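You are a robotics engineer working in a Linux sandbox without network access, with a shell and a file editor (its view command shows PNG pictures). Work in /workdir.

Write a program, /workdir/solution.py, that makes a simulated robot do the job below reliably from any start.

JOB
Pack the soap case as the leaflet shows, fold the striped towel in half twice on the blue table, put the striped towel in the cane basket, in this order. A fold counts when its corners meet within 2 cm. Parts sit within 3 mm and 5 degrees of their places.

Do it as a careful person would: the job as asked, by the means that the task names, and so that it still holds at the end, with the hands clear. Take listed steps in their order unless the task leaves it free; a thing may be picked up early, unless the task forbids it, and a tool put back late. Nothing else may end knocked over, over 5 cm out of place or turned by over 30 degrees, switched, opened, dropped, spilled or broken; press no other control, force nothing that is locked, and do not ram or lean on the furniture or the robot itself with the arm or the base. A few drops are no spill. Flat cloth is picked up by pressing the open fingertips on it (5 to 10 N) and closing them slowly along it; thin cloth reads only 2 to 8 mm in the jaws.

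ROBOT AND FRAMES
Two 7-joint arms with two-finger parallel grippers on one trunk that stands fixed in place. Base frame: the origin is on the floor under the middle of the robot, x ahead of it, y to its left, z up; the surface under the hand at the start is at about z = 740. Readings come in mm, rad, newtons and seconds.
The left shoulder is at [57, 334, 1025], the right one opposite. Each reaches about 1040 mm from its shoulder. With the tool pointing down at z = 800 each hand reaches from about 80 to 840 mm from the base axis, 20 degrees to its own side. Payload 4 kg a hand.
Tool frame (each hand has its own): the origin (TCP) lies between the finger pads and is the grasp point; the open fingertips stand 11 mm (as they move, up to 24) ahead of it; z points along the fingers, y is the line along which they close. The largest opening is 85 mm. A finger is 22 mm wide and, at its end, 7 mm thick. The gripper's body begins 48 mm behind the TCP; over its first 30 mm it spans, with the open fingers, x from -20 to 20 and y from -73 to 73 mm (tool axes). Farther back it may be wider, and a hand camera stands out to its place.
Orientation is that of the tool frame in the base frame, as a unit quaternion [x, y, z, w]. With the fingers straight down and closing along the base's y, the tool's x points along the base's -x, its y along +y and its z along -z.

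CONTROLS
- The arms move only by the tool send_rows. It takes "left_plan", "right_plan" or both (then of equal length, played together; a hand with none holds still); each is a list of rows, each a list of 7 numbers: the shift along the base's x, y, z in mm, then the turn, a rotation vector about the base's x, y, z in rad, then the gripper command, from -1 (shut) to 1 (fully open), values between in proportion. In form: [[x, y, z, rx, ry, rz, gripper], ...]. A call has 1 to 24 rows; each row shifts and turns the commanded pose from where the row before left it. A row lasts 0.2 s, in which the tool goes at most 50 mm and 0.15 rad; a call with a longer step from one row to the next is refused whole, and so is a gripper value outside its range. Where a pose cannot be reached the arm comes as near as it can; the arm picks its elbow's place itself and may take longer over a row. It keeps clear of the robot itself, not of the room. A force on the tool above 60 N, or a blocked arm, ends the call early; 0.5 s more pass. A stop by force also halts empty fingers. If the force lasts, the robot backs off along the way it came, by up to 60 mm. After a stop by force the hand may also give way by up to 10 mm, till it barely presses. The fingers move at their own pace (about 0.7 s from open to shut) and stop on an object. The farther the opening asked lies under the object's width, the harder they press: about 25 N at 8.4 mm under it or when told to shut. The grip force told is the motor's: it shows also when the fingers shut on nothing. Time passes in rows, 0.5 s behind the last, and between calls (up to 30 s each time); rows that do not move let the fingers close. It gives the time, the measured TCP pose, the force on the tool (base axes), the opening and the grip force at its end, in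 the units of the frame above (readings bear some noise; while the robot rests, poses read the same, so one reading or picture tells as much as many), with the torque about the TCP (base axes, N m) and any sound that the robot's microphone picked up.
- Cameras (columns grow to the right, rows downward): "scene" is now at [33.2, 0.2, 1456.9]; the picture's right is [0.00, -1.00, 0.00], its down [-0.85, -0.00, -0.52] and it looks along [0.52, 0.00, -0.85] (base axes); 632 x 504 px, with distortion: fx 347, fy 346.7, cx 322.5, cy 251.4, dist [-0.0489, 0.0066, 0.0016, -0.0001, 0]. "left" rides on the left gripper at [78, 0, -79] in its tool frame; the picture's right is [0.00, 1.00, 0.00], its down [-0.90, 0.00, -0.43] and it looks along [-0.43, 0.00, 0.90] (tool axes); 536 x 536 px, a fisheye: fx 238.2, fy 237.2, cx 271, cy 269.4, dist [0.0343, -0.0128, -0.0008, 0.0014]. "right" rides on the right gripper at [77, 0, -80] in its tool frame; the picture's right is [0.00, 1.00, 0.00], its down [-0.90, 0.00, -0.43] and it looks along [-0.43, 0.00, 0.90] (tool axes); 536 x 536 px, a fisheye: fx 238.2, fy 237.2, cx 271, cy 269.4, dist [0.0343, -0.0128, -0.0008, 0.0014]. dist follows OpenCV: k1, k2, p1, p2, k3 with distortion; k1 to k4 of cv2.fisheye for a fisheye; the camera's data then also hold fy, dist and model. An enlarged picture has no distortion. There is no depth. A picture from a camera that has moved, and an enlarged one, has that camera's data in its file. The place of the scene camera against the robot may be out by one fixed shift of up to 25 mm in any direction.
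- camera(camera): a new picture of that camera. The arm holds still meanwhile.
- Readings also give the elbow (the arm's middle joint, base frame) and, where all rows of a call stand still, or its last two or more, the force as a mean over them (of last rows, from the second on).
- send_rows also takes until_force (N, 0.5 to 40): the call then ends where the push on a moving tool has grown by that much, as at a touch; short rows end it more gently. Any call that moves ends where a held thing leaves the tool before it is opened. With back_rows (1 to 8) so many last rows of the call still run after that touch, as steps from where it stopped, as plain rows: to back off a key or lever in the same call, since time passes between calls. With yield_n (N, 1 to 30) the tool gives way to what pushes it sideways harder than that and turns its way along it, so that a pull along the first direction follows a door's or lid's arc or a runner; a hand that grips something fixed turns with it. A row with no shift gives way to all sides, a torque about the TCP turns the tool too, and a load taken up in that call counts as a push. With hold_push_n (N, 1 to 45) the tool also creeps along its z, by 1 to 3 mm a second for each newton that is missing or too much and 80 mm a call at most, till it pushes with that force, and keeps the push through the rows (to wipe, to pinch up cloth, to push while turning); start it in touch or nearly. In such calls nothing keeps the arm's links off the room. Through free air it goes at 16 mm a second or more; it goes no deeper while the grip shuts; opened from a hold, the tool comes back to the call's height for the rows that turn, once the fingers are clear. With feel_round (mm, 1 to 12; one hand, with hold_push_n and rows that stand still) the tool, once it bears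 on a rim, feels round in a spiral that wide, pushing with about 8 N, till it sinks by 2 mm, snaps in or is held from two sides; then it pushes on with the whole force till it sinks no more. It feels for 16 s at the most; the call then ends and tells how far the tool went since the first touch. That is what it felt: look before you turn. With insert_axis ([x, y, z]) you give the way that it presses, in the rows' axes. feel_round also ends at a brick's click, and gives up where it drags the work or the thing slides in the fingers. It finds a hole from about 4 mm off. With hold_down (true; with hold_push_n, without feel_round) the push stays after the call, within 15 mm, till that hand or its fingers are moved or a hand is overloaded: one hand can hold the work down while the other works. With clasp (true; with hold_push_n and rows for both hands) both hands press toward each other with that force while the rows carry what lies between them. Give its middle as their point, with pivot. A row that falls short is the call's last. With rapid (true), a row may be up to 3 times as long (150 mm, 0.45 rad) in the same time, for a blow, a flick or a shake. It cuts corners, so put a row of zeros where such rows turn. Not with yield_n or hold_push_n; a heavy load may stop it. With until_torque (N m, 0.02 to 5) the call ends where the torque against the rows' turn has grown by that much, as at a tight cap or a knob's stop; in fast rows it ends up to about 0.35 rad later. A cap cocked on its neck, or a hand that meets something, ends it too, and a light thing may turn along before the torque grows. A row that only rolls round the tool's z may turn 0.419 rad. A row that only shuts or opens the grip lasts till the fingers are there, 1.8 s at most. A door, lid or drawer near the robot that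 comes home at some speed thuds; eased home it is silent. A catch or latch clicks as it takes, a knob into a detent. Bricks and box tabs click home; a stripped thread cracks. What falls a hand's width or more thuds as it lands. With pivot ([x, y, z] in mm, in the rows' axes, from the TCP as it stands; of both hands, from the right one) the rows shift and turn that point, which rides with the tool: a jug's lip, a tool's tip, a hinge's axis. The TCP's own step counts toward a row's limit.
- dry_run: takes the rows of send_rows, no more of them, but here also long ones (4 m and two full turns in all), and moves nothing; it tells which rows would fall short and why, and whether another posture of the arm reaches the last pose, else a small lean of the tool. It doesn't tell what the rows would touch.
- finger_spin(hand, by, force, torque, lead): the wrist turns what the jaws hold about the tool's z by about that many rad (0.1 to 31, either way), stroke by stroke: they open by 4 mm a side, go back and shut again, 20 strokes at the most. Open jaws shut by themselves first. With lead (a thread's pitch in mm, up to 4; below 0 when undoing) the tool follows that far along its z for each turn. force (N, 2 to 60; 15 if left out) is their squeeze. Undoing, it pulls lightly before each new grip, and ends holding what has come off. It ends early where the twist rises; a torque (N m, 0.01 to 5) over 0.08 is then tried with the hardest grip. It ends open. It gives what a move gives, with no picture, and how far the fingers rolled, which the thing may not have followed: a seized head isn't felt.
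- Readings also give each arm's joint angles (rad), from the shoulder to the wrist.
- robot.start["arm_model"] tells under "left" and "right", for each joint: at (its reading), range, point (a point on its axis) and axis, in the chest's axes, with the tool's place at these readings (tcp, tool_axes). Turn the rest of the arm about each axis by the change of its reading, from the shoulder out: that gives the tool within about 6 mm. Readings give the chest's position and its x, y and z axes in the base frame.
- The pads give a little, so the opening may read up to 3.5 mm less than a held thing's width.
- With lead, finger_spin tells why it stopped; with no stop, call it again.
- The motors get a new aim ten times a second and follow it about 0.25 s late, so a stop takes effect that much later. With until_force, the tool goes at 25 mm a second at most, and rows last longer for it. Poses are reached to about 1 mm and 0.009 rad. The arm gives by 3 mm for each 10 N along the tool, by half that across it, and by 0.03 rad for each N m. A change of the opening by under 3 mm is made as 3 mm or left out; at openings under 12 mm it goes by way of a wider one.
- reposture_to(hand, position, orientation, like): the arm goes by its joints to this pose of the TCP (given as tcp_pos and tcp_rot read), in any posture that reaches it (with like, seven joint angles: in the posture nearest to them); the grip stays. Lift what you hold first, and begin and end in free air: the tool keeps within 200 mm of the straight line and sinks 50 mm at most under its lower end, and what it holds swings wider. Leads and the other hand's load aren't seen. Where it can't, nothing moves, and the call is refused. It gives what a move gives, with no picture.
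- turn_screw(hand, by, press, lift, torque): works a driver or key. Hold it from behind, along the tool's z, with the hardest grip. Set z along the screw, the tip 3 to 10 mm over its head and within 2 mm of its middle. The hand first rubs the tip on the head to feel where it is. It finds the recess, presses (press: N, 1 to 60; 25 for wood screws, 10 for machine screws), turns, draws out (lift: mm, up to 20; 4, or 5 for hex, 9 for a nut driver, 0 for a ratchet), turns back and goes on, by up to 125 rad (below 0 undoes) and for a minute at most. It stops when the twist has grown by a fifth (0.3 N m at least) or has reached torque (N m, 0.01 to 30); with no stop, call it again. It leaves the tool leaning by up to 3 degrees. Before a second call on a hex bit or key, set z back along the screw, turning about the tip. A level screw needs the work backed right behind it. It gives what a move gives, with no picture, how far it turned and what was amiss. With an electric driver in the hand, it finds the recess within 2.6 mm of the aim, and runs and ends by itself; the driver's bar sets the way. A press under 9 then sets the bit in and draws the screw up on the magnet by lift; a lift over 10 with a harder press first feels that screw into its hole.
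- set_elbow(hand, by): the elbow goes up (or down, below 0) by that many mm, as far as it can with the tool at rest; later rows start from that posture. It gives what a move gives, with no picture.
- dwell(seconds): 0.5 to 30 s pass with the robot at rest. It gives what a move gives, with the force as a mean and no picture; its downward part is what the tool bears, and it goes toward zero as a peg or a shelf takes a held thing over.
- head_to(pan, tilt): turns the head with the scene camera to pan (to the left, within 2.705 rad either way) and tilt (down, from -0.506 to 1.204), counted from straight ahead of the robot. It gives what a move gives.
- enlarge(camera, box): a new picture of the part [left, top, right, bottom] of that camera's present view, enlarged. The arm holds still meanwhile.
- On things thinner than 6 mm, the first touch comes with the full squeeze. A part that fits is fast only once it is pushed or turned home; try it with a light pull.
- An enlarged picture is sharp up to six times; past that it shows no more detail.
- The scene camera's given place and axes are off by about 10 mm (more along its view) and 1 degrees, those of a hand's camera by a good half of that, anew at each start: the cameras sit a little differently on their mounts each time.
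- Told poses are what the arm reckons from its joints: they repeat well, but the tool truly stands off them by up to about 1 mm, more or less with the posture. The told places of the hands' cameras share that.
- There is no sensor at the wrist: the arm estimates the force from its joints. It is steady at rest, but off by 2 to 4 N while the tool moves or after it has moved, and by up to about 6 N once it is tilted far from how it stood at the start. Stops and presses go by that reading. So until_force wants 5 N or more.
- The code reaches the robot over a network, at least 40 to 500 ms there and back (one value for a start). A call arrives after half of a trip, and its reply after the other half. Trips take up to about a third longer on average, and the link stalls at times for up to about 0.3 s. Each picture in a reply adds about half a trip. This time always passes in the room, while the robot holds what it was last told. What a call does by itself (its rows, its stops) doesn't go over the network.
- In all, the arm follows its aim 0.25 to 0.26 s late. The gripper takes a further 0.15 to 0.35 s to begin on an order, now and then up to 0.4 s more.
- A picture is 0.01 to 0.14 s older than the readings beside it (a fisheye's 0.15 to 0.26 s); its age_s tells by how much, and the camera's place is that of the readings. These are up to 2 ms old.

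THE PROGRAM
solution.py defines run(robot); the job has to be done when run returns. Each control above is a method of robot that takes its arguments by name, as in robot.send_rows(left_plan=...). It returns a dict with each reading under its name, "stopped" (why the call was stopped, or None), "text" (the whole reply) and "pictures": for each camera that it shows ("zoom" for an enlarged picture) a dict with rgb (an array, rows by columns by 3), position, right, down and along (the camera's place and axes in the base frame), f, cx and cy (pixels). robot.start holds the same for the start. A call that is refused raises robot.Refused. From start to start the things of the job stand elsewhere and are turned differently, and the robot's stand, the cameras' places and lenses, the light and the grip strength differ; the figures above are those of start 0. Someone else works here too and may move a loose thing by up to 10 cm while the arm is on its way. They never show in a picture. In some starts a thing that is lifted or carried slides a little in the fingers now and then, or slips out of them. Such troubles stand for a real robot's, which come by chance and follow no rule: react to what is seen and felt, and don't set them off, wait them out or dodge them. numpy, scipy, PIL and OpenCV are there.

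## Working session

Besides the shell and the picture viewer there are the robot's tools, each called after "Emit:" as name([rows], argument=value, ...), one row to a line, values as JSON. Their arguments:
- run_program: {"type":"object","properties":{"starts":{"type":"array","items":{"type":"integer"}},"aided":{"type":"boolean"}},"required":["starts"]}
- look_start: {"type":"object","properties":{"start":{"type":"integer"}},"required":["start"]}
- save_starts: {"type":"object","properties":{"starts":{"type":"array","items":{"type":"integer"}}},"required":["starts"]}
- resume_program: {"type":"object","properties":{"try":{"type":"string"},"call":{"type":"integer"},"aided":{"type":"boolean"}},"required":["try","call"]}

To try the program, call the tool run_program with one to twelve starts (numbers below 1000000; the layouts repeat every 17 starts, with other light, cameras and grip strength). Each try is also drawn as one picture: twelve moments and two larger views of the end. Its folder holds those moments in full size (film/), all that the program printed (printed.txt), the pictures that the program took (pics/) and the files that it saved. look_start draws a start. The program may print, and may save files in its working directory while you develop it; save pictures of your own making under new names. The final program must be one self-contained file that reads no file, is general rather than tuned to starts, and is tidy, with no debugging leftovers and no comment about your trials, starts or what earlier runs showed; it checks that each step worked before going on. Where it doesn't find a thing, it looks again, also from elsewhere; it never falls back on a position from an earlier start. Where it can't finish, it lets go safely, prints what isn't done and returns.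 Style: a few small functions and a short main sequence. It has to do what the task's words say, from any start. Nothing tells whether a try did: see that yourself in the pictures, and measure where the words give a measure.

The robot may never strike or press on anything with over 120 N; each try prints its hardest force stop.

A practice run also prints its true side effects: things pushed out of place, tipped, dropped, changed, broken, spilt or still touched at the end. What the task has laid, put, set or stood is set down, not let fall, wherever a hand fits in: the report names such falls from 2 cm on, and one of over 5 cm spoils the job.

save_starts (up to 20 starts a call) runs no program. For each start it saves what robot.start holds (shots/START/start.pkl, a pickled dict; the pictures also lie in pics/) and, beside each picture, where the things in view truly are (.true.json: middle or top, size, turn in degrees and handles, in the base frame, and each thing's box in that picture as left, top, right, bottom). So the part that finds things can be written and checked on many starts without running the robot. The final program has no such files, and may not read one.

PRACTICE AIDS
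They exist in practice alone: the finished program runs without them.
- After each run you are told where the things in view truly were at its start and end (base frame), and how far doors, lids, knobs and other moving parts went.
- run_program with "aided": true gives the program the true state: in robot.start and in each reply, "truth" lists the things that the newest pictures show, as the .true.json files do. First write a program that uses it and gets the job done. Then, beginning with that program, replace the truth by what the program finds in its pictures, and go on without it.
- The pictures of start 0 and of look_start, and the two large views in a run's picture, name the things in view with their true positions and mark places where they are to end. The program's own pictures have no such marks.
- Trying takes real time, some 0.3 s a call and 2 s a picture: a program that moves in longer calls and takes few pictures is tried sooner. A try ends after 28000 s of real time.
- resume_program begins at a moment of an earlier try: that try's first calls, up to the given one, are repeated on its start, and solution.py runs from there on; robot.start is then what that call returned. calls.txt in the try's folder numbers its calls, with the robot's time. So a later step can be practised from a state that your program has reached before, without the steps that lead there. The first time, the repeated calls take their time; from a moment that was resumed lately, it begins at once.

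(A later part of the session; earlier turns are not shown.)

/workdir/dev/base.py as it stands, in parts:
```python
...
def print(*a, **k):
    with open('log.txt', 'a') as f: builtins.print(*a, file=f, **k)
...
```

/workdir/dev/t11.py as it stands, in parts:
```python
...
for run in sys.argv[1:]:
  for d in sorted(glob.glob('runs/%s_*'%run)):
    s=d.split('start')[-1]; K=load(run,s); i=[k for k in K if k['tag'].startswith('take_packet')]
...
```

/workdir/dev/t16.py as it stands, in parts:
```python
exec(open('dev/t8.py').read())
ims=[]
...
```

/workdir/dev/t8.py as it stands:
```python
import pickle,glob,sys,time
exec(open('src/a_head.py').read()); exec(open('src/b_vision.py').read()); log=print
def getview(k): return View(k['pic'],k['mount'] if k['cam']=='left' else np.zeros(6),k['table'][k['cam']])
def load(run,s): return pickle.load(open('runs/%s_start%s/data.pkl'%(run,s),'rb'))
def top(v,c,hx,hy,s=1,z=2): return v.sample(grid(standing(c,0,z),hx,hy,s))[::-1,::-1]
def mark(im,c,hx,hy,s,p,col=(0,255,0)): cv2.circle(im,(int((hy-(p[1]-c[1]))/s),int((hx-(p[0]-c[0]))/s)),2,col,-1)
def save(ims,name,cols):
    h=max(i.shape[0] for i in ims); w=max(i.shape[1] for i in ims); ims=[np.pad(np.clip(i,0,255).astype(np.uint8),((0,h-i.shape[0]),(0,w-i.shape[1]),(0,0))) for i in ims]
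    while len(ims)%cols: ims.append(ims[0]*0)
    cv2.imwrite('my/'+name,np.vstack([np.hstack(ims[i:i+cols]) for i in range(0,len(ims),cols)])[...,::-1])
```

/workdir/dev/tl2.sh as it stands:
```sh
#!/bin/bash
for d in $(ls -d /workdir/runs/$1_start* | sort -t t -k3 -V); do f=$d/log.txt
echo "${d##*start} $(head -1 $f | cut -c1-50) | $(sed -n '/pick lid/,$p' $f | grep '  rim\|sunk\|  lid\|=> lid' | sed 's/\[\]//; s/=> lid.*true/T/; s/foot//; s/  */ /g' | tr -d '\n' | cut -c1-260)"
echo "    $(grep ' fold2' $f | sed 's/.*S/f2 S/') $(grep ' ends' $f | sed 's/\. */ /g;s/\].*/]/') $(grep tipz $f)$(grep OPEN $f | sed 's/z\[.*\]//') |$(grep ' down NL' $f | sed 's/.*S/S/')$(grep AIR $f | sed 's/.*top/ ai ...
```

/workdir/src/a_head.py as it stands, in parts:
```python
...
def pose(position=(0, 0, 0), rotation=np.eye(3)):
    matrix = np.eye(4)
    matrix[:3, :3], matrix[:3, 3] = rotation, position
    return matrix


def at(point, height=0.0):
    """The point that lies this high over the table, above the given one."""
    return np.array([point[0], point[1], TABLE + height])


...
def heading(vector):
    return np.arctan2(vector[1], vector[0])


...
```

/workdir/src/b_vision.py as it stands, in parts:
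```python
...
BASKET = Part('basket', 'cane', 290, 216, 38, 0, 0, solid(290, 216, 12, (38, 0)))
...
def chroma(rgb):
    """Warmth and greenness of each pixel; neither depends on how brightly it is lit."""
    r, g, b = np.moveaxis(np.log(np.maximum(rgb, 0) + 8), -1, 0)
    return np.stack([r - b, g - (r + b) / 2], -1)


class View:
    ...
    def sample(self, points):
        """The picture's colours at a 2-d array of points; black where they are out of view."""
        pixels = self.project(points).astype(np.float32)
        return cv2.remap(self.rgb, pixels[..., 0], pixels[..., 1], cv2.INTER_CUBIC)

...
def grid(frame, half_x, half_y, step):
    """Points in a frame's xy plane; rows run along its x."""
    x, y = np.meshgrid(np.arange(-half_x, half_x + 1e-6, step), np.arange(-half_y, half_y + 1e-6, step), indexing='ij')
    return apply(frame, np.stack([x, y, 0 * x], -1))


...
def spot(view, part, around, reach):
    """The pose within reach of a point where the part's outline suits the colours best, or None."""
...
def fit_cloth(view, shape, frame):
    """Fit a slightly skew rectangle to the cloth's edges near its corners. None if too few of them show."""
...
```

Emit:
run_program(starts=[4092,4110,4128,4146,4164,4165,4186,4206,4225,4244,4255,4273], aided=true)

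```text
start 4092: the program ran to its end; ended at 252 s after 124 calls; force stops 0; side effects: none; picture: runs/058_start4092/film.png
truly, at the start (base frame, mm): copper soap case middle [562.0, 268.0, 756.0], turned -88.0 degrees; soap strainer middle [438.0, 326.0, 761.0], turned -87.0 degrees; laurel soap middle [561.0, 397.0, 757.0], turned -87.0 degrees; rose soap middle [515.0, 510.0, 757.0], turned -37.0 degrees; pumice stone middle [653.0, 438.0, 757.0], turned -3.0 degrees; henna pot middle [718.0, 460.0, 757.0], turned -87.0 degrees; copper case lid middle [671.0, 265.0, 769.0], turned -89.0 degrees; striped towel middle [604.0, -62.0, 741.0], its own corners [[438.0, 128.0, 741.0], [485.0, -270.0, 741.0], [761.0, -248.0, 741.0], [714.0, 150.0, 741.0]], 100% lying open; blue table top [700.0, -20.0, 740.0], turned -90.0 degrees; hamam basket top [653.0, -433.0, 745.0], turned -103.0 degrees
truly, at the end (base frame, mm): copper soap case middle [565.0, 264.0, 756.0], turned -87.0 degrees; soap strainer middle [564.0, 264.0, 765.0], turned -87.0 degrees; laurel soap middle [561.0, 397.0, 757.0], turned -87.0 degrees; copper case lid middle [565.0, 263.0, 791.0], turned -87.0 degrees; striped towel middle [671.0, -431.0, 749.0], its own corners [[587.0, -355.0, 746.0], [581.0, -367.0, 751.0], [585.0, -358.0, 749.0], [586.0, -365.0, 748.0]], 26% lying open; blue table top [700.0, -20.0, 740.0], turned -90.0 degrees; hamam basket top [653.0, -433.0, 745.0], turned -103.0 degrees; cane basket middle [653.0, -433.0, 760.0], turned -103.0 degrees

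start 4110: the program ran to its end; ended at 244 s after 137 calls; force stops 0; side effects: none; picture: runs/058_start4110/film.png
truly, at the start (base frame, mm): copper soap case middle [553.0, 304.0, 756.0], turned -85.0 degrees; soap strainer middle [430.0, 349.0, 761.0], turned -88.0 degrees; laurel soap middle [608.0, 453.0, 757.0], turned 169.0 degrees; rose soap middle [679.0, 470.0, 757.0], turned -117.0 degrees; pumice stone middle [594.0, 539.0, 757.0], turned -21.0 degrees; henna pot middle [511.0, 464.0, 757.0], turned 57.0 degrees; copper case lid middle [670.0, 315.0, 769.0], turned -90.0 degrees; striped towel middle [594.0, -16.0, 741.0], its own corners [[430.0, 176.0, 741.0], [473.0, -223.0, 741.0], [749.0, -203.0, 741.0], [706.0, 195.0, 741.0]], 100% lying open; blue table top [700.0, 30.0, 740.0], turned -90.0 degrees; hamam basket top [562.0, -390.0, 745.0], turned -71.0 degrees; cane basket middle [562.0, -390.0, 760.0], turned -71.0 degrees
truly, at the end (base frame, mm): copper soap case middle [558.0, 299.0, 756.0], turned -85.0 degrees; soap strainer middle [559.0, 299.0, 765.0], turned -85.0 degrees; laurel soap middle [608.0, 453.0, 757.0], turned 169.0 degrees; henna pot middle [511.0, 464.0, 757.0], turned 57.0 degrees; copper case lid middle [559.0, 299.0, 791.0], turned -85.0 degrees; striped towel middle [595.0, -368.0, 752.0], its own corners [[606.0, -284.0, 746.0], [481.0, -358.0, 750.0], [483.0, -350.0, 748.0], [486.0, -361.0, 746.0]], 27% lying open; blue table top [700.0, 30.0, 740.0], turned -90.0 degrees; hamam basket top [562.0, -390.0, 745.0], turned -71.0 degrees; cane basket middle [562.0, -390.0, 760.0], turned -71.0 degrees
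Trying again: the lid has slipped out.

start 4128: the program ran to its end; ended at 290 s after 134 calls; force stops 0; side effects: none; picture: runs/058_start4128/film.png
truly, at the start (base frame, mm): copper soap case middle [592.0, 254.0, 756.0], turned -84.0 degrees; soap strainer middle [454.0, 246.0, 761.0], turned -87.0 degrees; laurel soap middle [557.0, 419.0, 757.0], turned 50.0 degrees; rose soap middle [572.0, 507.0, 757.0], turned -144.0 degrees; pumice stone middle [659.0, 467.0, 757.0], turned 88.0 degrees; henna pot middle [437.0, 391.0, 757.0], turned 78.0 degrees; copper case lid middle [754.0, 284.0, 769.0], turned -83.0 degrees; striped towel middle [599.0, -44.0, 741.0], its own corners [[452.0, 162.0, 741.0], [460.0, -239.0, 741.0], [737.0, -244.0, 741.0], [729.0, 157.0, 741.0]], 100% lying open; blue table top [750.0, -20.0, 740.0], turned -90.0 degrees; hamam basket top [732.0, -414.0, 745.0], turned -101.0 degrees; cane basket middle [732.0, -414.0, 760.0], turned -101.0 degrees
truly, at the end (base frame, mm): copper soap case middle [609.0, 254.0, 756.0], turned -76.0 degrees; soap strainer middle [609.0, 254.0, 765.0], turned -76.0 degrees; laurel soap middle [557.0, 419.0, 757.0], turned 50.0 degrees; henna pot middle [437.0, 391.0, 757.0], turned 78.0 degrees; copper case lid middle [609.0, 255.0, 791.0], turned -76.0 degrees; striped towel middle [703.0, -394.0, 754.0], its own corners [[663.0, -324.0, 747.0], [633.0, -335.0, 746.0], [652.0, -326.0, 746.0], [657.0, -335.0, 746.0]], 24% lying open; blue table top [750.0, -20.0, 740.0], turned -90.0 degrees; hamam basket top [732.0, -414.0, 745.0], turned -101.0 degrees; cane basket middle [732.0, -414.0, 760.0], turned -101.0 degrees
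Trying again: the fingers did not get hold of the towel.

start 4146: the program ran to its end; ended at 258 s after 130 calls; force stops 0; side effects: none; picture: runs/058_start4146/film.png
truly, at the start (base frame, mm): copper soap case middle [604.0, 310.0, 756.0], turned -89.0 degrees; soap strainer middle [493.0, 261.0, 761.0], turned -92.0 degrees; laurel soap middle [717.0, 521.0, 757.0], turned 150.0 degrees; rose soap middle [499.0, 386.0, 757.0], turned -113.0 degrees; pumice stone middle [774.0, 414.0, 757.0], turned 88.0 degrees; henna pot middle [572.0, 513.0, 757.0], turned -79.0 degrees; copper case lid middle [748.0, 261.0, 769.0], turned -89.0 degrees; striped towel middle [652.0, -54.0, 741.0], its own corners [[501.0, 149.0, 741.0], [517.0, -252.0, 741.0], [794.0, -252.0, 741.0], [778.0, 149.0, 741.0]], 100% lying open; blue table top [750.0, -20.0, 740.0], turned -90.0 degrees; hamam basket top [651.0, -405.0, 745.0], turned -101.0 degrees
truly, at the end (base frame, mm): copper soap case middle [610.0, 309.0, 756.0], turned -88.0 degrees; soap strainer middle [610.0, 310.0, 765.0], turned -88.0 degrees; laurel soap middle [717.0, 521.0, 757.0], turned 150.0 degrees; rose soap middle [499.0, 386.0, 757.0], turned -113.0 degrees; henna pot middle [572.0, 513.0, 757.0], turned -79.0 degrees; copper case lid middle [610.0, 309.0, 791.0], turned -88.0 degrees; striped towel middle [666.0, -401.0, 750.0], its own corners [[583.0, -326.0, 746.0], [577.0, -336.0, 751.0], [580.0, -328.0, 750.0], [581.0, -338.0, 748.0]], 26% lying open; blue table top [750.0, -20.0, 740.0], turned -90.0 degrees; hamam basket top [651.0, -405.0, 745.0], turned -101.0 degrees; cane basket middle [651.0, -405.0, 760.0], turned -101.0 degrees

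start 4164: the program ran to its end; ended at 231 s after 122 calls; force stops 0; side effects: none; picture: runs/058_start4164/film.png
truly, at the start (base frame, mm): copper soap case middle [591.0, 302.0, 756.0], turned -89.0 degrees; soap strainer middle [437.0, 235.0, 761.0], turned 119.0 degrees; laurel soap middle [458.0, 396.0, 757.0], turned 101.0 degrees; rose soap middle [537.0, 437.0, 757.0], turned 122.0 degrees; pumice stone middle [455.0, 482.0, 757.0], turned 86.0 degrees; henna pot middle [618.0, 509.0, 757.0], turned -173.0 degrees; copper case lid middle [708.0, 363.0, 769.0], turned -80.0 degrees; striped towel middle [586.0, -70.0, 741.0], its own corners [[445.0, 139.0, 741.0], [443.0, -262.0, 741.0], [720.0, -274.0, 741.0], [722.0, 127.0, 741.0]], 100% lying open; blue table top [700.0, -20.0, 740.0], turned -90.0 degrees; hamam basket top [576.0, -428.0, 745.0], turned -91.0 degrees
truly, at the end (base frame, mm): copper soap case middle [595.0, 300.0, 756.0], turned -89.0 degrees; soap strainer middle [594.0, 300.0, 765.0], turned 91.0 degrees; laurel soap middle [458.0, 396.0, 757.0], turned 101.0 degrees; rose soap middle [537.0, 437.0, 757.0], turned 122.0 degrees; pumice stone middle [455.0, 482.0, 757.0], turned 86.0 degrees; copper case lid middle [595.0, 300.0, 791.0], turned -89.0 degrees; striped towel middle [587.0, -413.0, 751.0], its own corners [[500.0, -348.0, 746.0], [497.0, -353.0, 750.0], [501.0, -347.0, 749.0], [501.0, -360.0, 748.0]], 26% lying open; blue table top [700.0, -20.0, 740.0], turned -90.0 degrees; hamam basket top [577.0, -428.0, 745.0], turned -91.0 degrees; cane basket middle [577.0, -428.0, 760.0], turned -91.0 degrees

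start 4165: the program ran to its end; ended at 230 s after 119 calls; force stops 0; side effects: none; picture: runs/058_start4165/film.png
truly, at the start (base frame, mm): copper soap case middle [551.0, 253.0, 756.0], turned -86.0 degrees; soap strainer middle [434.0, 226.0, 761.0], turned -87.0 degrees; laurel soap middle [609.0, 495.0, 757.0], turned 88.0 degrees; rose soap middle [688.0, 474.0, 757.0], turned 161.0 degrees; pumice stone middle [716.0, 380.0, 757.0], turned -65.0 degrees; henna pot middle [366.0, 207.0, 757.0], turned 81.0 degrees; copper case lid middle [733.0, 247.0, 769.0], turned -90.0 degrees; striped towel middle [547.0, -65.0, 741.0], its own corners [[410.0, 145.0, 748.0], [401.0, -255.0, 741.0], [678.0, -271.0, 741.0], [686.0, 130.0, 741.0]], 100% lying open; blue table top [700.0, -20.0, 740.0], turned -90.0 degrees; hamam basket top [604.0, -418.0, 745.0], turned -89.0 degrees; cane basket middle [604.0, -418.0, 760.0], turned -89.0 degrees
truly, at the end (base frame, mm): copper soap case middle [556.0, 251.0, 756.0], turned -86.0 degrees; soap strainer middle [556.0, 250.0, 765.0], turned -86.0 degrees; henna pot middle [366.0, 207.0, 757.0], turned 81.0 degrees; copper case lid middle [556.0, 250.0, 791.0], turned -86.0 degrees; striped towel middle [583.0, -413.0, 754.0], its own corners [[524.0, -358.0, 746.0], [502.0, -372.0, 746.0], [509.0, -366.0, 746.0], [519.0, -370.0, 746.0]], 23% lying open; blue table top [700.0, -20.0, 740.0], turned -90.0 degrees; hamam basket top [602.0, -418.0, 745.0], turned -89.0 degrees; cane basket middle [602.0, -418.0, 760.0], turned -89.0 degrees

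start 4186: the program ran to its end; ended at 235 s after 126 calls; force stops 0; side effects: none; picture: runs/058_start4186/film.png
truly, at the start (base frame, mm): copper soap case middle [604.0, 452.0, 756.0], turned -171.0 degrees; soap strainer middle [535.0, 155.0, 761.0], turned 7.0 degrees; laurel soap middle [531.0, 298.0, 757.0], turned -133.0 degrees; rose soap middle [756.0, 441.0, 757.0], turned 122.0 degrees; pumice stone middle [808.0, 344.0, 757.0], turned -121.0 degrees; henna pot middle [732.0, 341.0, 757.0], turned 23.0 degrees; copper case lid middle [719.0, 194.0, 769.0], turned 88.0 degrees; striped towel middle [620.0, -111.0, 741.0], its own corners [[466.0, 90.0, 741.0], [488.0, -311.0, 741.0], [765.0, -306.0, 741.0], [743.0, 95.0, 741.0]], 100% lying open; blue table top [750.0, -70.0, 740.0], turned -90.0 degrees; hamam basket top [683.0, -460.0, 745.0], turned -87.0 degrees
truly, at the end (base frame, mm): copper soap case middle [608.0, 458.0, 756.0], turned -170.0 degrees; soap strainer middle [608.0, 458.0, 765.0], turned 10.0 degrees; laurel soap middle [531.0, 298.0, 757.0], turned -133.0 degrees; rose soap middle [756.0, 441.0, 757.0], turned 122.0 degrees; henna pot middle [732.0, 341.0, 757.0], turned 23.0 degrees; copper case lid middle [608.0, 459.0, 791.0], turned -170.0 degrees; striped towel middle [703.0, -453.0, 750.0], its own corners [[607.0, -394.0, 746.0], [605.0, -406.0, 751.0], [604.0, -403.0, 749.0], [605.0, -406.0, 748.0]], 26% lying open; blue table top [750.0, -70.0, 740.0], turned -90.0 degrees; hamam basket top [683.0, -460.0, 745.0], turned -87.0 degrees; cane basket middle [683.0, -460.0, 760.0], turned -87.0 degrees

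start 4206: the program ran to its end; ended at 264 s after 128 calls; force stops 0; side effects: none; picture: runs/058_start4206/film.png
truly, at the start (base frame, mm): copper soap case middle [597.0, 359.0, 756.0], turned -86.0 degrees; soap strainer middle [480.0, 360.0, 761.0], turned -109.0 degrees; laurel soap middle [562.0, 544.0, 757.0], turned 179.0 degrees; rose soap middle [734.0, 557.0, 757.0], turned 60.0 degrees; pumice stone middle [446.0, 528.0, 757.0], turned 8.0 degrees; henna pot middle [625.0, 553.0, 757.0], turned -151.0 degrees; copper case lid middle [732.0, 356.0, 769.0], turned -109.0 degrees; striped towel middle [600.0, 1.0, 741.0], its own corners [[441.0, 198.0, 741.0], [473.0, -202.0, 741.0], [750.0, -191.0, 741.0], [718.0, 209.0, 741.0]], 100% lying open; blue table top [750.0, 30.0, 740.0], turned -90.0 degrees; hamam basket top [680.0, -337.0, 745.0], turned -94.0 degrees
truly, at the end (base frame, mm): copper soap case middle [599.0, 356.0, 756.0], turned -85.0 degrees; soap strainer middle [600.0, 357.0, 765.0], turned -86.0 degrees; laurel soap middle [562.0, 544.0, 757.0], turned 179.0 degrees; pumice stone middle [446.0, 528.0, 757.0], turned 8.0 degrees; copper case lid middle [600.0, 355.0, 791.0], turned -85.0 degrees; striped towel middle [702.0, -332.0, 751.0], its own corners [[604.0, -277.0, 746.0], [600.0, -287.0, 751.0], [602.0, -278.0, 749.0], [603.0, -289.0, 748.0]], 26% lying open; blue table top [750.0, 30.0, 740.0], turned -90.0 degrees; hamam basket top [680.0, -337.0, 745.0], turned -94.0 degrees; cane basket middle [680.0, -337.0, 760.0], turned -94.0 degrees

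start 4225: the program ran to its end; ended at 247 s after 139 calls; force stops 0; side effects: none; picture: runs/058_start4225/film.png
truly, at the start (base frame, mm): copper soap case middle [604.0, 204.0, 756.0], turned -99.0 degrees; soap strainer middle [485.0, 214.0, 761.0], turned -100.0 degrees; laurel soap middle [537.0, 351.0, 757.0], turned -83.0 degrees; rose soap middle [580.0, 443.0, 757.0], turned 174.0 degrees; pumice stone middle [673.0, 423.0, 757.0], turned 94.0 degrees; henna pot middle [473.0, 421.0, 757.0], turned -168.0 degrees; copper case lid middle [751.0, 197.0, 769.0], turned -70.0 degrees; striped towel middle [649.0, -118.0, 741.0], its own corners [[498.0, 85.0, 741.0], [514.0, -316.0, 741.0], [791.0, -315.0, 741.0], [775.0, 85.0, 741.0]], 100% lying open; blue table top [750.0, -70.0, 740.0], turned -90.0 degrees; hamam basket top [635.0, -458.0, 745.0], turned -76.0 degrees
truly, at the end (base frame, mm): copper soap case middle [606.0, 200.0, 756.0], turned -99.0 degrees; soap strainer middle [607.0, 201.0, 765.0], turned -99.0 degrees; laurel soap middle [537.0, 351.0, 757.0], turned -83.0 degrees; rose soap middle [580.0, 443.0, 757.0], turned 174.0 degrees; henna pot middle [473.0, 421.0, 757.0], turned -168.0 degrees; copper case lid middle [607.0, 200.0, 791.0], turned -99.0 degrees; striped towel middle [594.0, -453.0, 754.0], its own corners [[524.0, -409.0, 748.0], [508.0, -428.0, 746.0], [523.0, -417.0, 747.0], [526.0, -421.0, 746.0]], 23% lying open; blue table top [750.0, -70.0, 740.0], turned -90.0 degrees; hamam basket top [629.0, -459.0, 745.0], turned -75.0 degrees; cane basket middle [629.0, -459.0, 760.0], turned -75.0 degrees
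Trying again: the soap case has moved.

start 4244: the program ran to its end; ended at 233 s after 122 calls; force stops 0; side effects: none; picture: runs/058_start4244/film.png
truly, at the start (base frame, mm): copper soap case middle [589.0, 248.0, 756.0], turned -75.0 degrees; soap strainer middle [430.0, 254.0, 761.0], turned -122.0 degrees; laurel soap middle [397.0, 443.0, 757.0], turned -2.0 degrees; rose soap middle [580.0, 443.0, 757.0], turned -36.0 degrees; pumice stone middle [678.0, 500.0, 757.0], turned -173.0 degrees; henna pot middle [515.0, 385.0, 757.0], turned -86.0 degrees; copper case lid middle [729.0, 295.0, 769.0], turned 95.0 degrees; striped towel middle [579.0, -69.0, 741.0], its own corners [[418.0, 126.0, 741.0], [455.0, -274.0, 741.0], [731.0, -259.0, 741.0], [693.0, 139.0, 741.0]], 100% lying open; blue table top [700.0, -20.0, 740.0], turned -90.0 degrees; hamam basket top [614.0, -440.0, 745.0], turned -117.0 degrees
truly, at the end (base frame, mm): copper soap case middle [596.0, 244.0, 756.0], turned -75.0 degrees; soap strainer middle [596.0, 244.0, 765.0], turned -76.0 degrees; laurel soap middle [397.0, 443.0, 757.0], turned -2.0 degrees; rose soap middle [580.0, 443.0, 757.0], turned -36.0 degrees; henna pot middle [515.0, 385.0, 757.0], turned -86.0 degrees; copper case lid middle [597.0, 244.0, 791.0], turned 105.0 degrees; striped towel middle [670.0, -449.0, 755.0], its own corners [[650.0, -428.0, 746.0], [604.0, -370.0, 749.0], [607.0, -362.0, 747.0], [598.0, -378.0, 746.0]], 26% lying open; blue table top [700.0, -20.0, 740.0], turned -90.0 degrees; hamam basket top [623.0, -445.0, 745.0], turned -120.0 degrees; cane basket middle [623.0, -445.0, 760.0], turned -120.0 degrees

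start 4255: the program ran to its end; ended at 157 s after 90 calls; force stops 0; side effects: none; picture: runs/058_start4255/film.png
truly, at the start (base frame, mm): copper soap case middle [550.0, 194.0, 756.0], turned 87.0 degrees; soap strainer middle [416.0, 240.0, 761.0], turned -97.0 degrees; laurel soap middle [443.0, 425.0, 757.0], turned -107.0 degrees; rose soap middle [628.0, 339.0, 757.0], turned -164.0 degrees; pumice stone middle [716.0, 350.0, 757.0], turned -43.0 degrees; henna pot middle [512.0, 373.0, 757.0], turned 172.0 degrees; copper case lid middle [685.0, 169.0, 769.0], turned -70.0 degrees; striped towel middle [536.0, -146.0, 741.0], its own corners [[374.0, 48.0, 741.0], [412.0, -351.0, 741.0], [689.0, -335.0, 741.0], [650.0, 63.0, 741.0]], 100% lying open; blue table top [700.0, -120.0, 740.0], turned -90.0 degrees; hamam basket top [624.0, -521.0, 745.0], turned -67.0 degrees
truly, at the end (base frame, mm): copper soap case middle [552.0, 191.0, 756.0], turned 86.0 degrees; soap strainer middle [553.0, 190.0, 765.0], turned -94.0 degrees; laurel soap middle [443.0, 425.0, 757.0], turned -107.0 degrees; rose soap middle [628.0, 339.0, 757.0], turned -164.0 degrees; pumice stone middle [716.0, 350.0, 757.0], turned -43.0 degrees; henna pot middle [512.0, 373.0, 757.0], turned 172.0 degrees; copper case lid middle [553.0, 190.0, 791.0], turned -94.0 degrees; striped towel middle [493.0, -144.0, 742.0], its own corners [[482.0, 75.0, 742.0], [383.0, -314.0, 742.0], [384.0, -326.0, 741.0], [485.0, 60.0, 741.0]], 54% lying open; blue table top [700.0, -120.0, 740.0], turned -90.0 degrees; hamam basket top [624.0, -521.0, 745.0], turned -67.0 degrees; cane basket middle [624.0, -521.0, 760.0], turned -67.0 degrees
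Trying again: the lid does not meet the case's rim.

start 4273: the program ran to its end; ended at 294 s after 141 calls; force stops 0; side effects: none; picture: runs/058_start4273/film.png
truly, at the start (base frame, mm): copper soap case middle [564.0, 241.0, 756.0], turned -85.0 degrees; soap strainer middle [410.0, 264.0, 761.0], turned -81.0 degrees; laurel soap middle [719.0, 509.0, 757.0], turned 87.0 degrees; rose soap middle [678.0, 423.0, 757.0], turned 146.0 degrees; pumice stone middle [522.0, 395.0, 757.0], turned 14.0 degrees; henna pot middle [439.0, 457.0, 757.0], turned 161.0 degrees; copper case lid middle [727.0, 264.0, 769.0], turned -77.0 degrees; striped towel middle [563.0, -69.0, 741.0], its own corners [[407.0, 130.0, 741.0], [433.0, -270.0, 741.0], [710.0, -263.0, 741.0], [685.0, 137.0, 741.0]], 100% lying open; blue table top [700.0, -20.0, 740.0], turned -90.0 degrees; hamam basket top [618.0, -430.0, 745.0], turned -64.0 degrees; cane basket middle [618.0, -430.0, 760.0], turned -64.0 degrees
truly, at the end (base frame, mm): copper soap case middle [575.0, 234.0, 756.0], turned -85.0 degrees; soap strainer middle [575.0, 234.0, 765.0], turned -85.0 degrees; pumice stone middle [522.0, 395.0, 757.0], turned 14.0 degrees; henna pot middle [439.0, 457.0, 757.0], turned 161.0 degrees; copper case lid middle [575.0, 233.0, 791.0], turned -85.0 degrees; striped towel middle [595.0, -430.0, 754.0], its own corners [[517.0, -400.0, 746.0], [500.0, -428.0, 746.0], [508.0, -409.0, 746.0], [520.0, -411.0, 746.0]], 24% lying open; blue table top [700.0, -20.0, 740.0], turned -90.0 degrees; hamam basket top [617.0, -430.0, 745.0], turned -64.0 degrees; cane basket middle [617.0, -430.0, 760.0], turned -64.0 degrees
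Trying again: the lid does not go over the rim.
```

```bash
cd /workdir; dev/tl2.sh 058; cat > dev/t17.py <<'E'
exec(open('dev/t8.py').read())
ims=[]
for d in sorted(glob.glob('runs/%s_*'%sys.argv[1])):
    s=d.split('start')[-1]; K=load(sys.argv[1],s)
    for k in [k for k in K if k['tag']=='air']+[K[-1]]:
        v=getview(k); f=spot(v,BASKET,at(v.frame[:3,3]),220)
        if f is None: continue
        im=np.clip(v.sample(grid(f@pose(Z*8),150,112,1.4)),0,255).copy(); cv2.putText(im,s+(' air' if k['tag']=='air' else ''),(2,14),0,.5,(255,255,0)); ims.append(im)
save(ims,'a1.png',min(7,len(ims)))
E
python3 dev/t17.py 058
```

```text
4092 body (74, 14, 24) (1.5, 0, 0) |  rim 10.1 [ 0.5 -0.4]  sunk -9.9 [0.3 0.5] lid [ 2. 0.8 -0.7] pitch 0.1 met 0.94 T [ 1. -0.] 762 yaw 0 tilt 0
    f2 S 10   ends [15 13 12 13 ]   tipz 4.1  OPEN 13.5 13.2 12.4 12.4  S12 |S 12 air t 43 S 26(1,7,5)(-2,-6,10)(0,3,8)(2,-3,7) t 26 S 14 
4110 crease (74, 14, 24) (1.5, 0, 0) |  lid [-0.7 -1. -1.2] pitch 2.0 met 0.53 T [ -2.3 116.7] 740 yaw -7 tilt 0 rim 10.3 [0.2 0.1]  sunk -10.3 [-0.6 0.1] lid [ 2.2 0.9 -0.6] pitch 0.1 met 0.92 T [0.1 1. ] 762 yaw 0 tilt 0
    f2 S 10   ends [16 15 14 15 ]   tipz 4.2  OPEN 14.7 14.4 14.1 14.1  S188 |S 93 air t 41 S 127(104,23,5)(-37,-9,9)(-33,-2,7)(-34,-13,5) t 31 S 145 TROUBLE the lid has slipped out
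4128 flap (74, 14, 24) (1.5, 0, 0) |  rim 9.9 [ 0.4 -0.1]  sunk -9.9 [-0.6 0.7] lid [ 2.9 0.4 -1. ] pitch -0.8 met 0.86 T [0.1 1. ] 762 yaw 0 tilt 0
    f2 S 14   ends [13 13 12 13 ]   tipz 5.3  OPEN 14.1 14.1 14.1 14.1  S17 |S 15(10,8,6)(-17,-9,5)(0,4,5)(7,-4,5) t 42 S 32 TROUBLE the fingers did not get hold of the towel
4146 body (76, 16, 24) (-1.5, 1, 0) |  rim 9.0 [0.3 0.5]  sunk -9.1 [ 0.4 -0.2] lid [-0.8 0.7 -0.8] pitch 0.2 met 0.97 T [0. 0.] 762 yaw 0 tilt 0
    f2 S 9   ends [16 15 15 16 ]   tipz 4.0  OPEN 14.0 13.2 12.8 12.4  S13 |S 16 air t 46 S 15(1,6,5)(-2,-5,10)(-1,4,9)(2,-6,7) t 31 S 13 
4164 crease (76, 16, 24) (-1.5, 1, 0) |  rim 10.0 [0. 0.1]  sunk -10.0 [0.1 0.1] lid [-0.7 1.2 -0.4] pitch -0.1 met 0.93 T [0. 0.] 762 yaw 0 tilt 0
    f2 S 11   ends [14 13 12 14 ]   tipz 4.5  OPEN 14.8 14.8 6.8 6.8  S15 |S 11 air t 51 S 16(0,4,5)(-3,-1,9)(1,5,8)(1,-8,7) t 27 S 13 
4165 flap (76, 16, 24) (-1.5, 1, 0) |  rim 8.9 [ 0.8 -0.4]  sunk -8.6 [-0.3 0.1] lid [-1.4 1.4 -2. ] pitch 0.5 met 0.96 T [ 1. -0.1] 762 yaw 0 tilt 0
    f2 S 14   ends [13 14 16 13 ]   tipz 4.5  OPEN 7.3 7.3 7.3 7.3  S18 |S 15(10,8,5)(-12,-6,5)(-4,0,5)(6,-4,5) t 37 S 26 
4186 body (74, 14, 24) (0, -1.5, 0.008) |  rim 9.9 [-0.3 -0.9]  sunk -9.9 [-0.4 0.9] lid [-0.4 -2.6 -0.5] pitch 0.3 met 0.86 T [-0.2 -1. ] 762 yaw 0 tilt 0
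    f2 S 15   ends [13 13 14 13 ]   tipz 5.2  OPEN 8.0 7.7 7.7 7.7  S16 |S 15 air t 46 S 13(2,8,5)(0,-4,10)(-1,-1,8)(0,-4,7) t 26 S 13 
4206 crease (74, 14, 24) (0, -1.5, 0.008) |  rim 9.8 [0.5 0.7]  sunk -9.8 [-0.4 0.4] lid [ 1.1 -0.9 -0.1] pitch 0.2 met 0.86 T [1.1 0.9] 762 yaw 0 tilt 0
    f2 S 11   ends [14 13 12 13 ]   tipz 4.6  OPEN 13.3 12.9 12.9 12.9  S10 |S 10 air t 47 S 11(1,6,5)(-2,-4,10)(-1,5,8)(1,-6,7) t 30 S 12 
4225 flap (74, 14, 24) (0, -1.5, 0.008) |  lid [0.4 0.8 3.1] pitch -7.3 met 0.50 T [-16.7 146.2] 740 yaw 29 tilt 0 rim 9.8 [ 0.5 -0.6]  sunk -9.6 [0.8 0.1] lid [ 0.5 -0.2 -0.4] pitch -0.1 met 0.99 T [-0.2 1. ] 762 yaw 0 tilt 0
    f2 S 13   ends [13 12 14 12 ]   tipz 4.6  OPEN 14.7 14.3 14.0 14.0  S17 |S 16(6,9,7)(-14,-7,5)(3,1,6)(5,-3,5) t 41 S 25 TROUBLE the soap case has moved
4244 body (76, 16, 24) (1.5, 1.5, -0.008) |  rim 9.3 [-0.1 -0.4]  sunk -9.5 [-0. -0.1] lid [ 2.2 2.5 -0.7] pitch 0.4 met 1.00 T [0.3 1. ] 762 yaw 0 tilt 0
    f2 S 11   ends [17 15 14 15 ]   tipz 4.5  OPEN 6.4 5.9 5.9 5.9  S199 |S 50 air t 38 S 70(52,-20,5)(-17,7,8)(-18,16,6)(-18,-3,5) t 38 S 79 
4255 crease (76, 16, 24) (1.5, 1.5, -0.008) |  rim 5.1 [ 0.8 -0.6]  lid [1.6 1.8 3.2] pitch -2.2 met 0.54 T [ 15.6 137.2] 740 yaw 23 tilt 0 rim 10.0 [ 0.2 -0.8]  sunk -9.9 [0.1 0.7] lid [-0. 0.4 0. ] pitch 0.4 met 0.99 T [0.9 1.1] 762 yaw 0 tilt 0
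       | TROUBLE the lid does not meet the case's rim
dev_run main fold_towel with_towel checked <run_path>.Trouble: the towel folded once measu
4273 flap (76, 16, 24) (1.5, 1.5, -0.008) |  rim 9.5 [-0.2 -1. ]  sunk -4.1 [0.1 1.9] lid [-2.2 -1.3 -0.6] pitch 6.2 met 0.37 T [-12.6 158.8] 740 yaw 8 tilt 0 rim 9.7 [0.1 0.7]  sunk -9.5 [-0.7 -0.1] lid [ 0.6 0.5 -0.3] pitch 0.3 met 0.97 T [ 1. -0.1] 762 yaw 0 tilt 0
    f2 S 13   ends [17 16 15 15 ]   tipz 4.6  OPEN 13.3 13.3 11.6 11.6  S15 |S 16(10,9,5)(-17,-10,5)(-2,4,5)(8,-3,5) t 40 S 33 TROUBLE the lid does not go over the rim
```

View /workdir/my/a1.png

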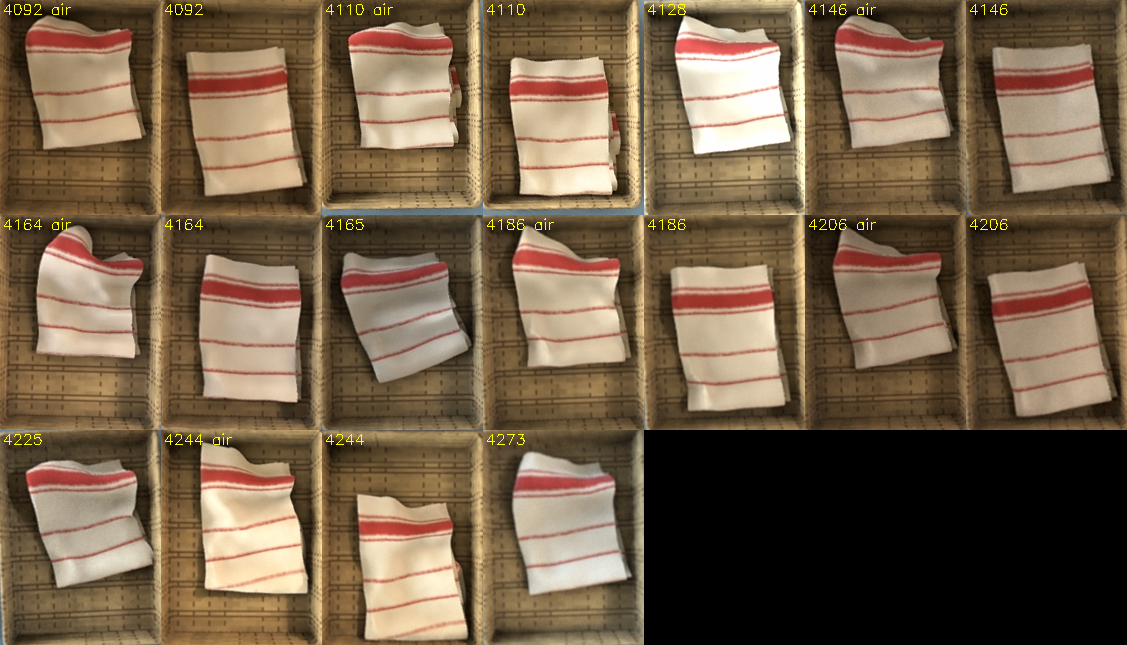

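```bash
cd /workdir; cat > dev/t18.py <<'E'
exec(open('dev/t8.py').read())
ims=[];ims2=[]
for s in ('4110','4244','4092','4186','4165','4206'):
    K=load('058',s); L=[k for k in K if k['tag'].startswith('take_packet')]
    ims.append(cv2.resize(L[-3]['pic']['rgb'][260:390,205:335],(220,220),interpolation=cv2.INTER_CUBIC)); ims2.append(cv2.resize(L[-1]['pic']['rgb'][190:410,160:380],(220,220)))
save(ims+ims2,'a1.png',6)
E
python3 dev/t18.py; cat runs/058_start4255/log.txt | tail -5; grep -B3 -A3 TROUBLE runs/058_start4128/log.txt; grep -B4 "TROUBLE" runs/058_start4225/log.txt
```

```text
   unmoved 4 2
   pinch (2.3, 26.0) (2.3, 25.7)
  148 fold1 NL(-1,207,1) NR(-4,-194,1) FR(-1,-206,0) FL(6,193,0) top 15 S 413
  seen  once 1.05 size [142. 383.] n16
dev_run main fold_towel with_towel checked <run_path>.Trouble: the towel folded once measures 142 by 383 mm
   lid [ 2.9  0.4 -1. ] pitch -0.8 met 0.86
   => lid [0. 0. 0.] 0.0 true [0.1 1. ] foot 762 yaw 0 tilt 0
   pinch (0.0, 20.5) (2.5, 25.4)
TROUBLE the fingers did not get hold of the towel
   pinch (2.5, 26.0) (2.5, 25.7)
  174 fold1 NL(0,208,1) NR(-3,-194,1) FR(3,-207,0) FL(0,193,0) top 17 S 415
   pinch (2.5, 23.8) (3.2, 26.1)
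   => strainer [ 0.  -0.   0.2] 0.09 true [-0.2  1. ] foot 744 yaw 0 tilt 0
58 pick lid  true[-0.   0.3]
   grip 79.1 20.8 [1.1 0.8 0.5]
   case under lid [-1.4 -1.9] 1.0
TROUBLE the soap case has moved
```

View /workdir/my/a1.png

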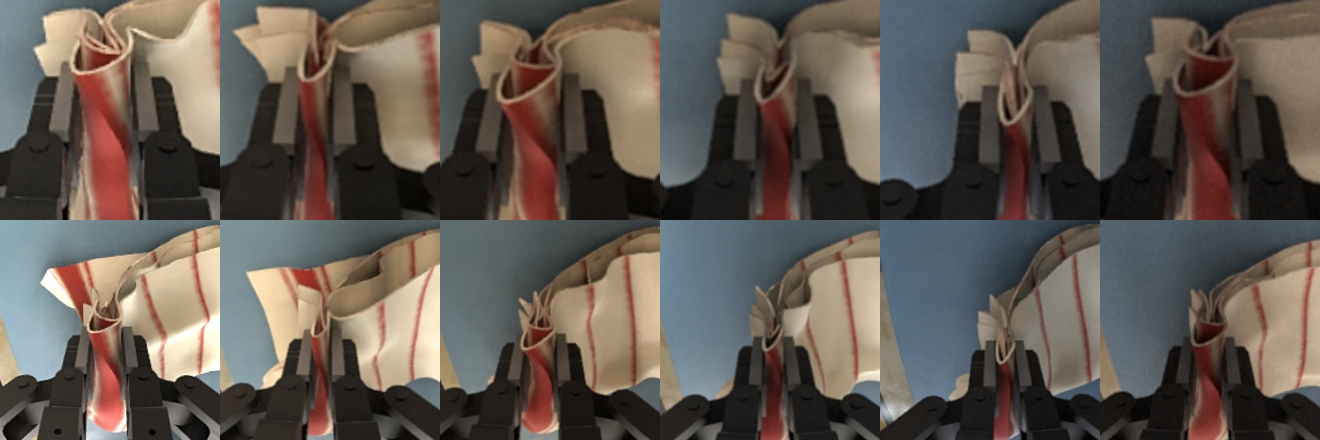

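```bash
cd /workdir; cat > dev/t19.py <<'E'
exec(open('dev/t8.py').read())
K=load(*sys.argv[1:3]); k=K[-1]; v=getview(k); shape=eval(sys.argv[3]); c=at(v.frame[:3,3]); f=spot(v,shape,c,220); cl=fit_cloth(v,shape,f); print(spot.score, f[:3,3], heading(f[:,0]), cl and cl.size)
im=np.clip(top(v,c,150,280,1),0,255).copy()
for a,s,p in cl.edges: mark(im,c,150,280,1,p)
w=np.clip((chroma(top(v,c,150,280,1))[...,0]-v.table[0])*400,0,255)
save([im,np.repeat(w[...,None],3,-1)],'a1.png',2)
E
python3 dev/t19.py 058 4255 STRIP
```

```text
1.046481 [ 491.89855226 -145.18936577  740.        ] -0.2094395102393198 [141.95810384 380.90778854]
```

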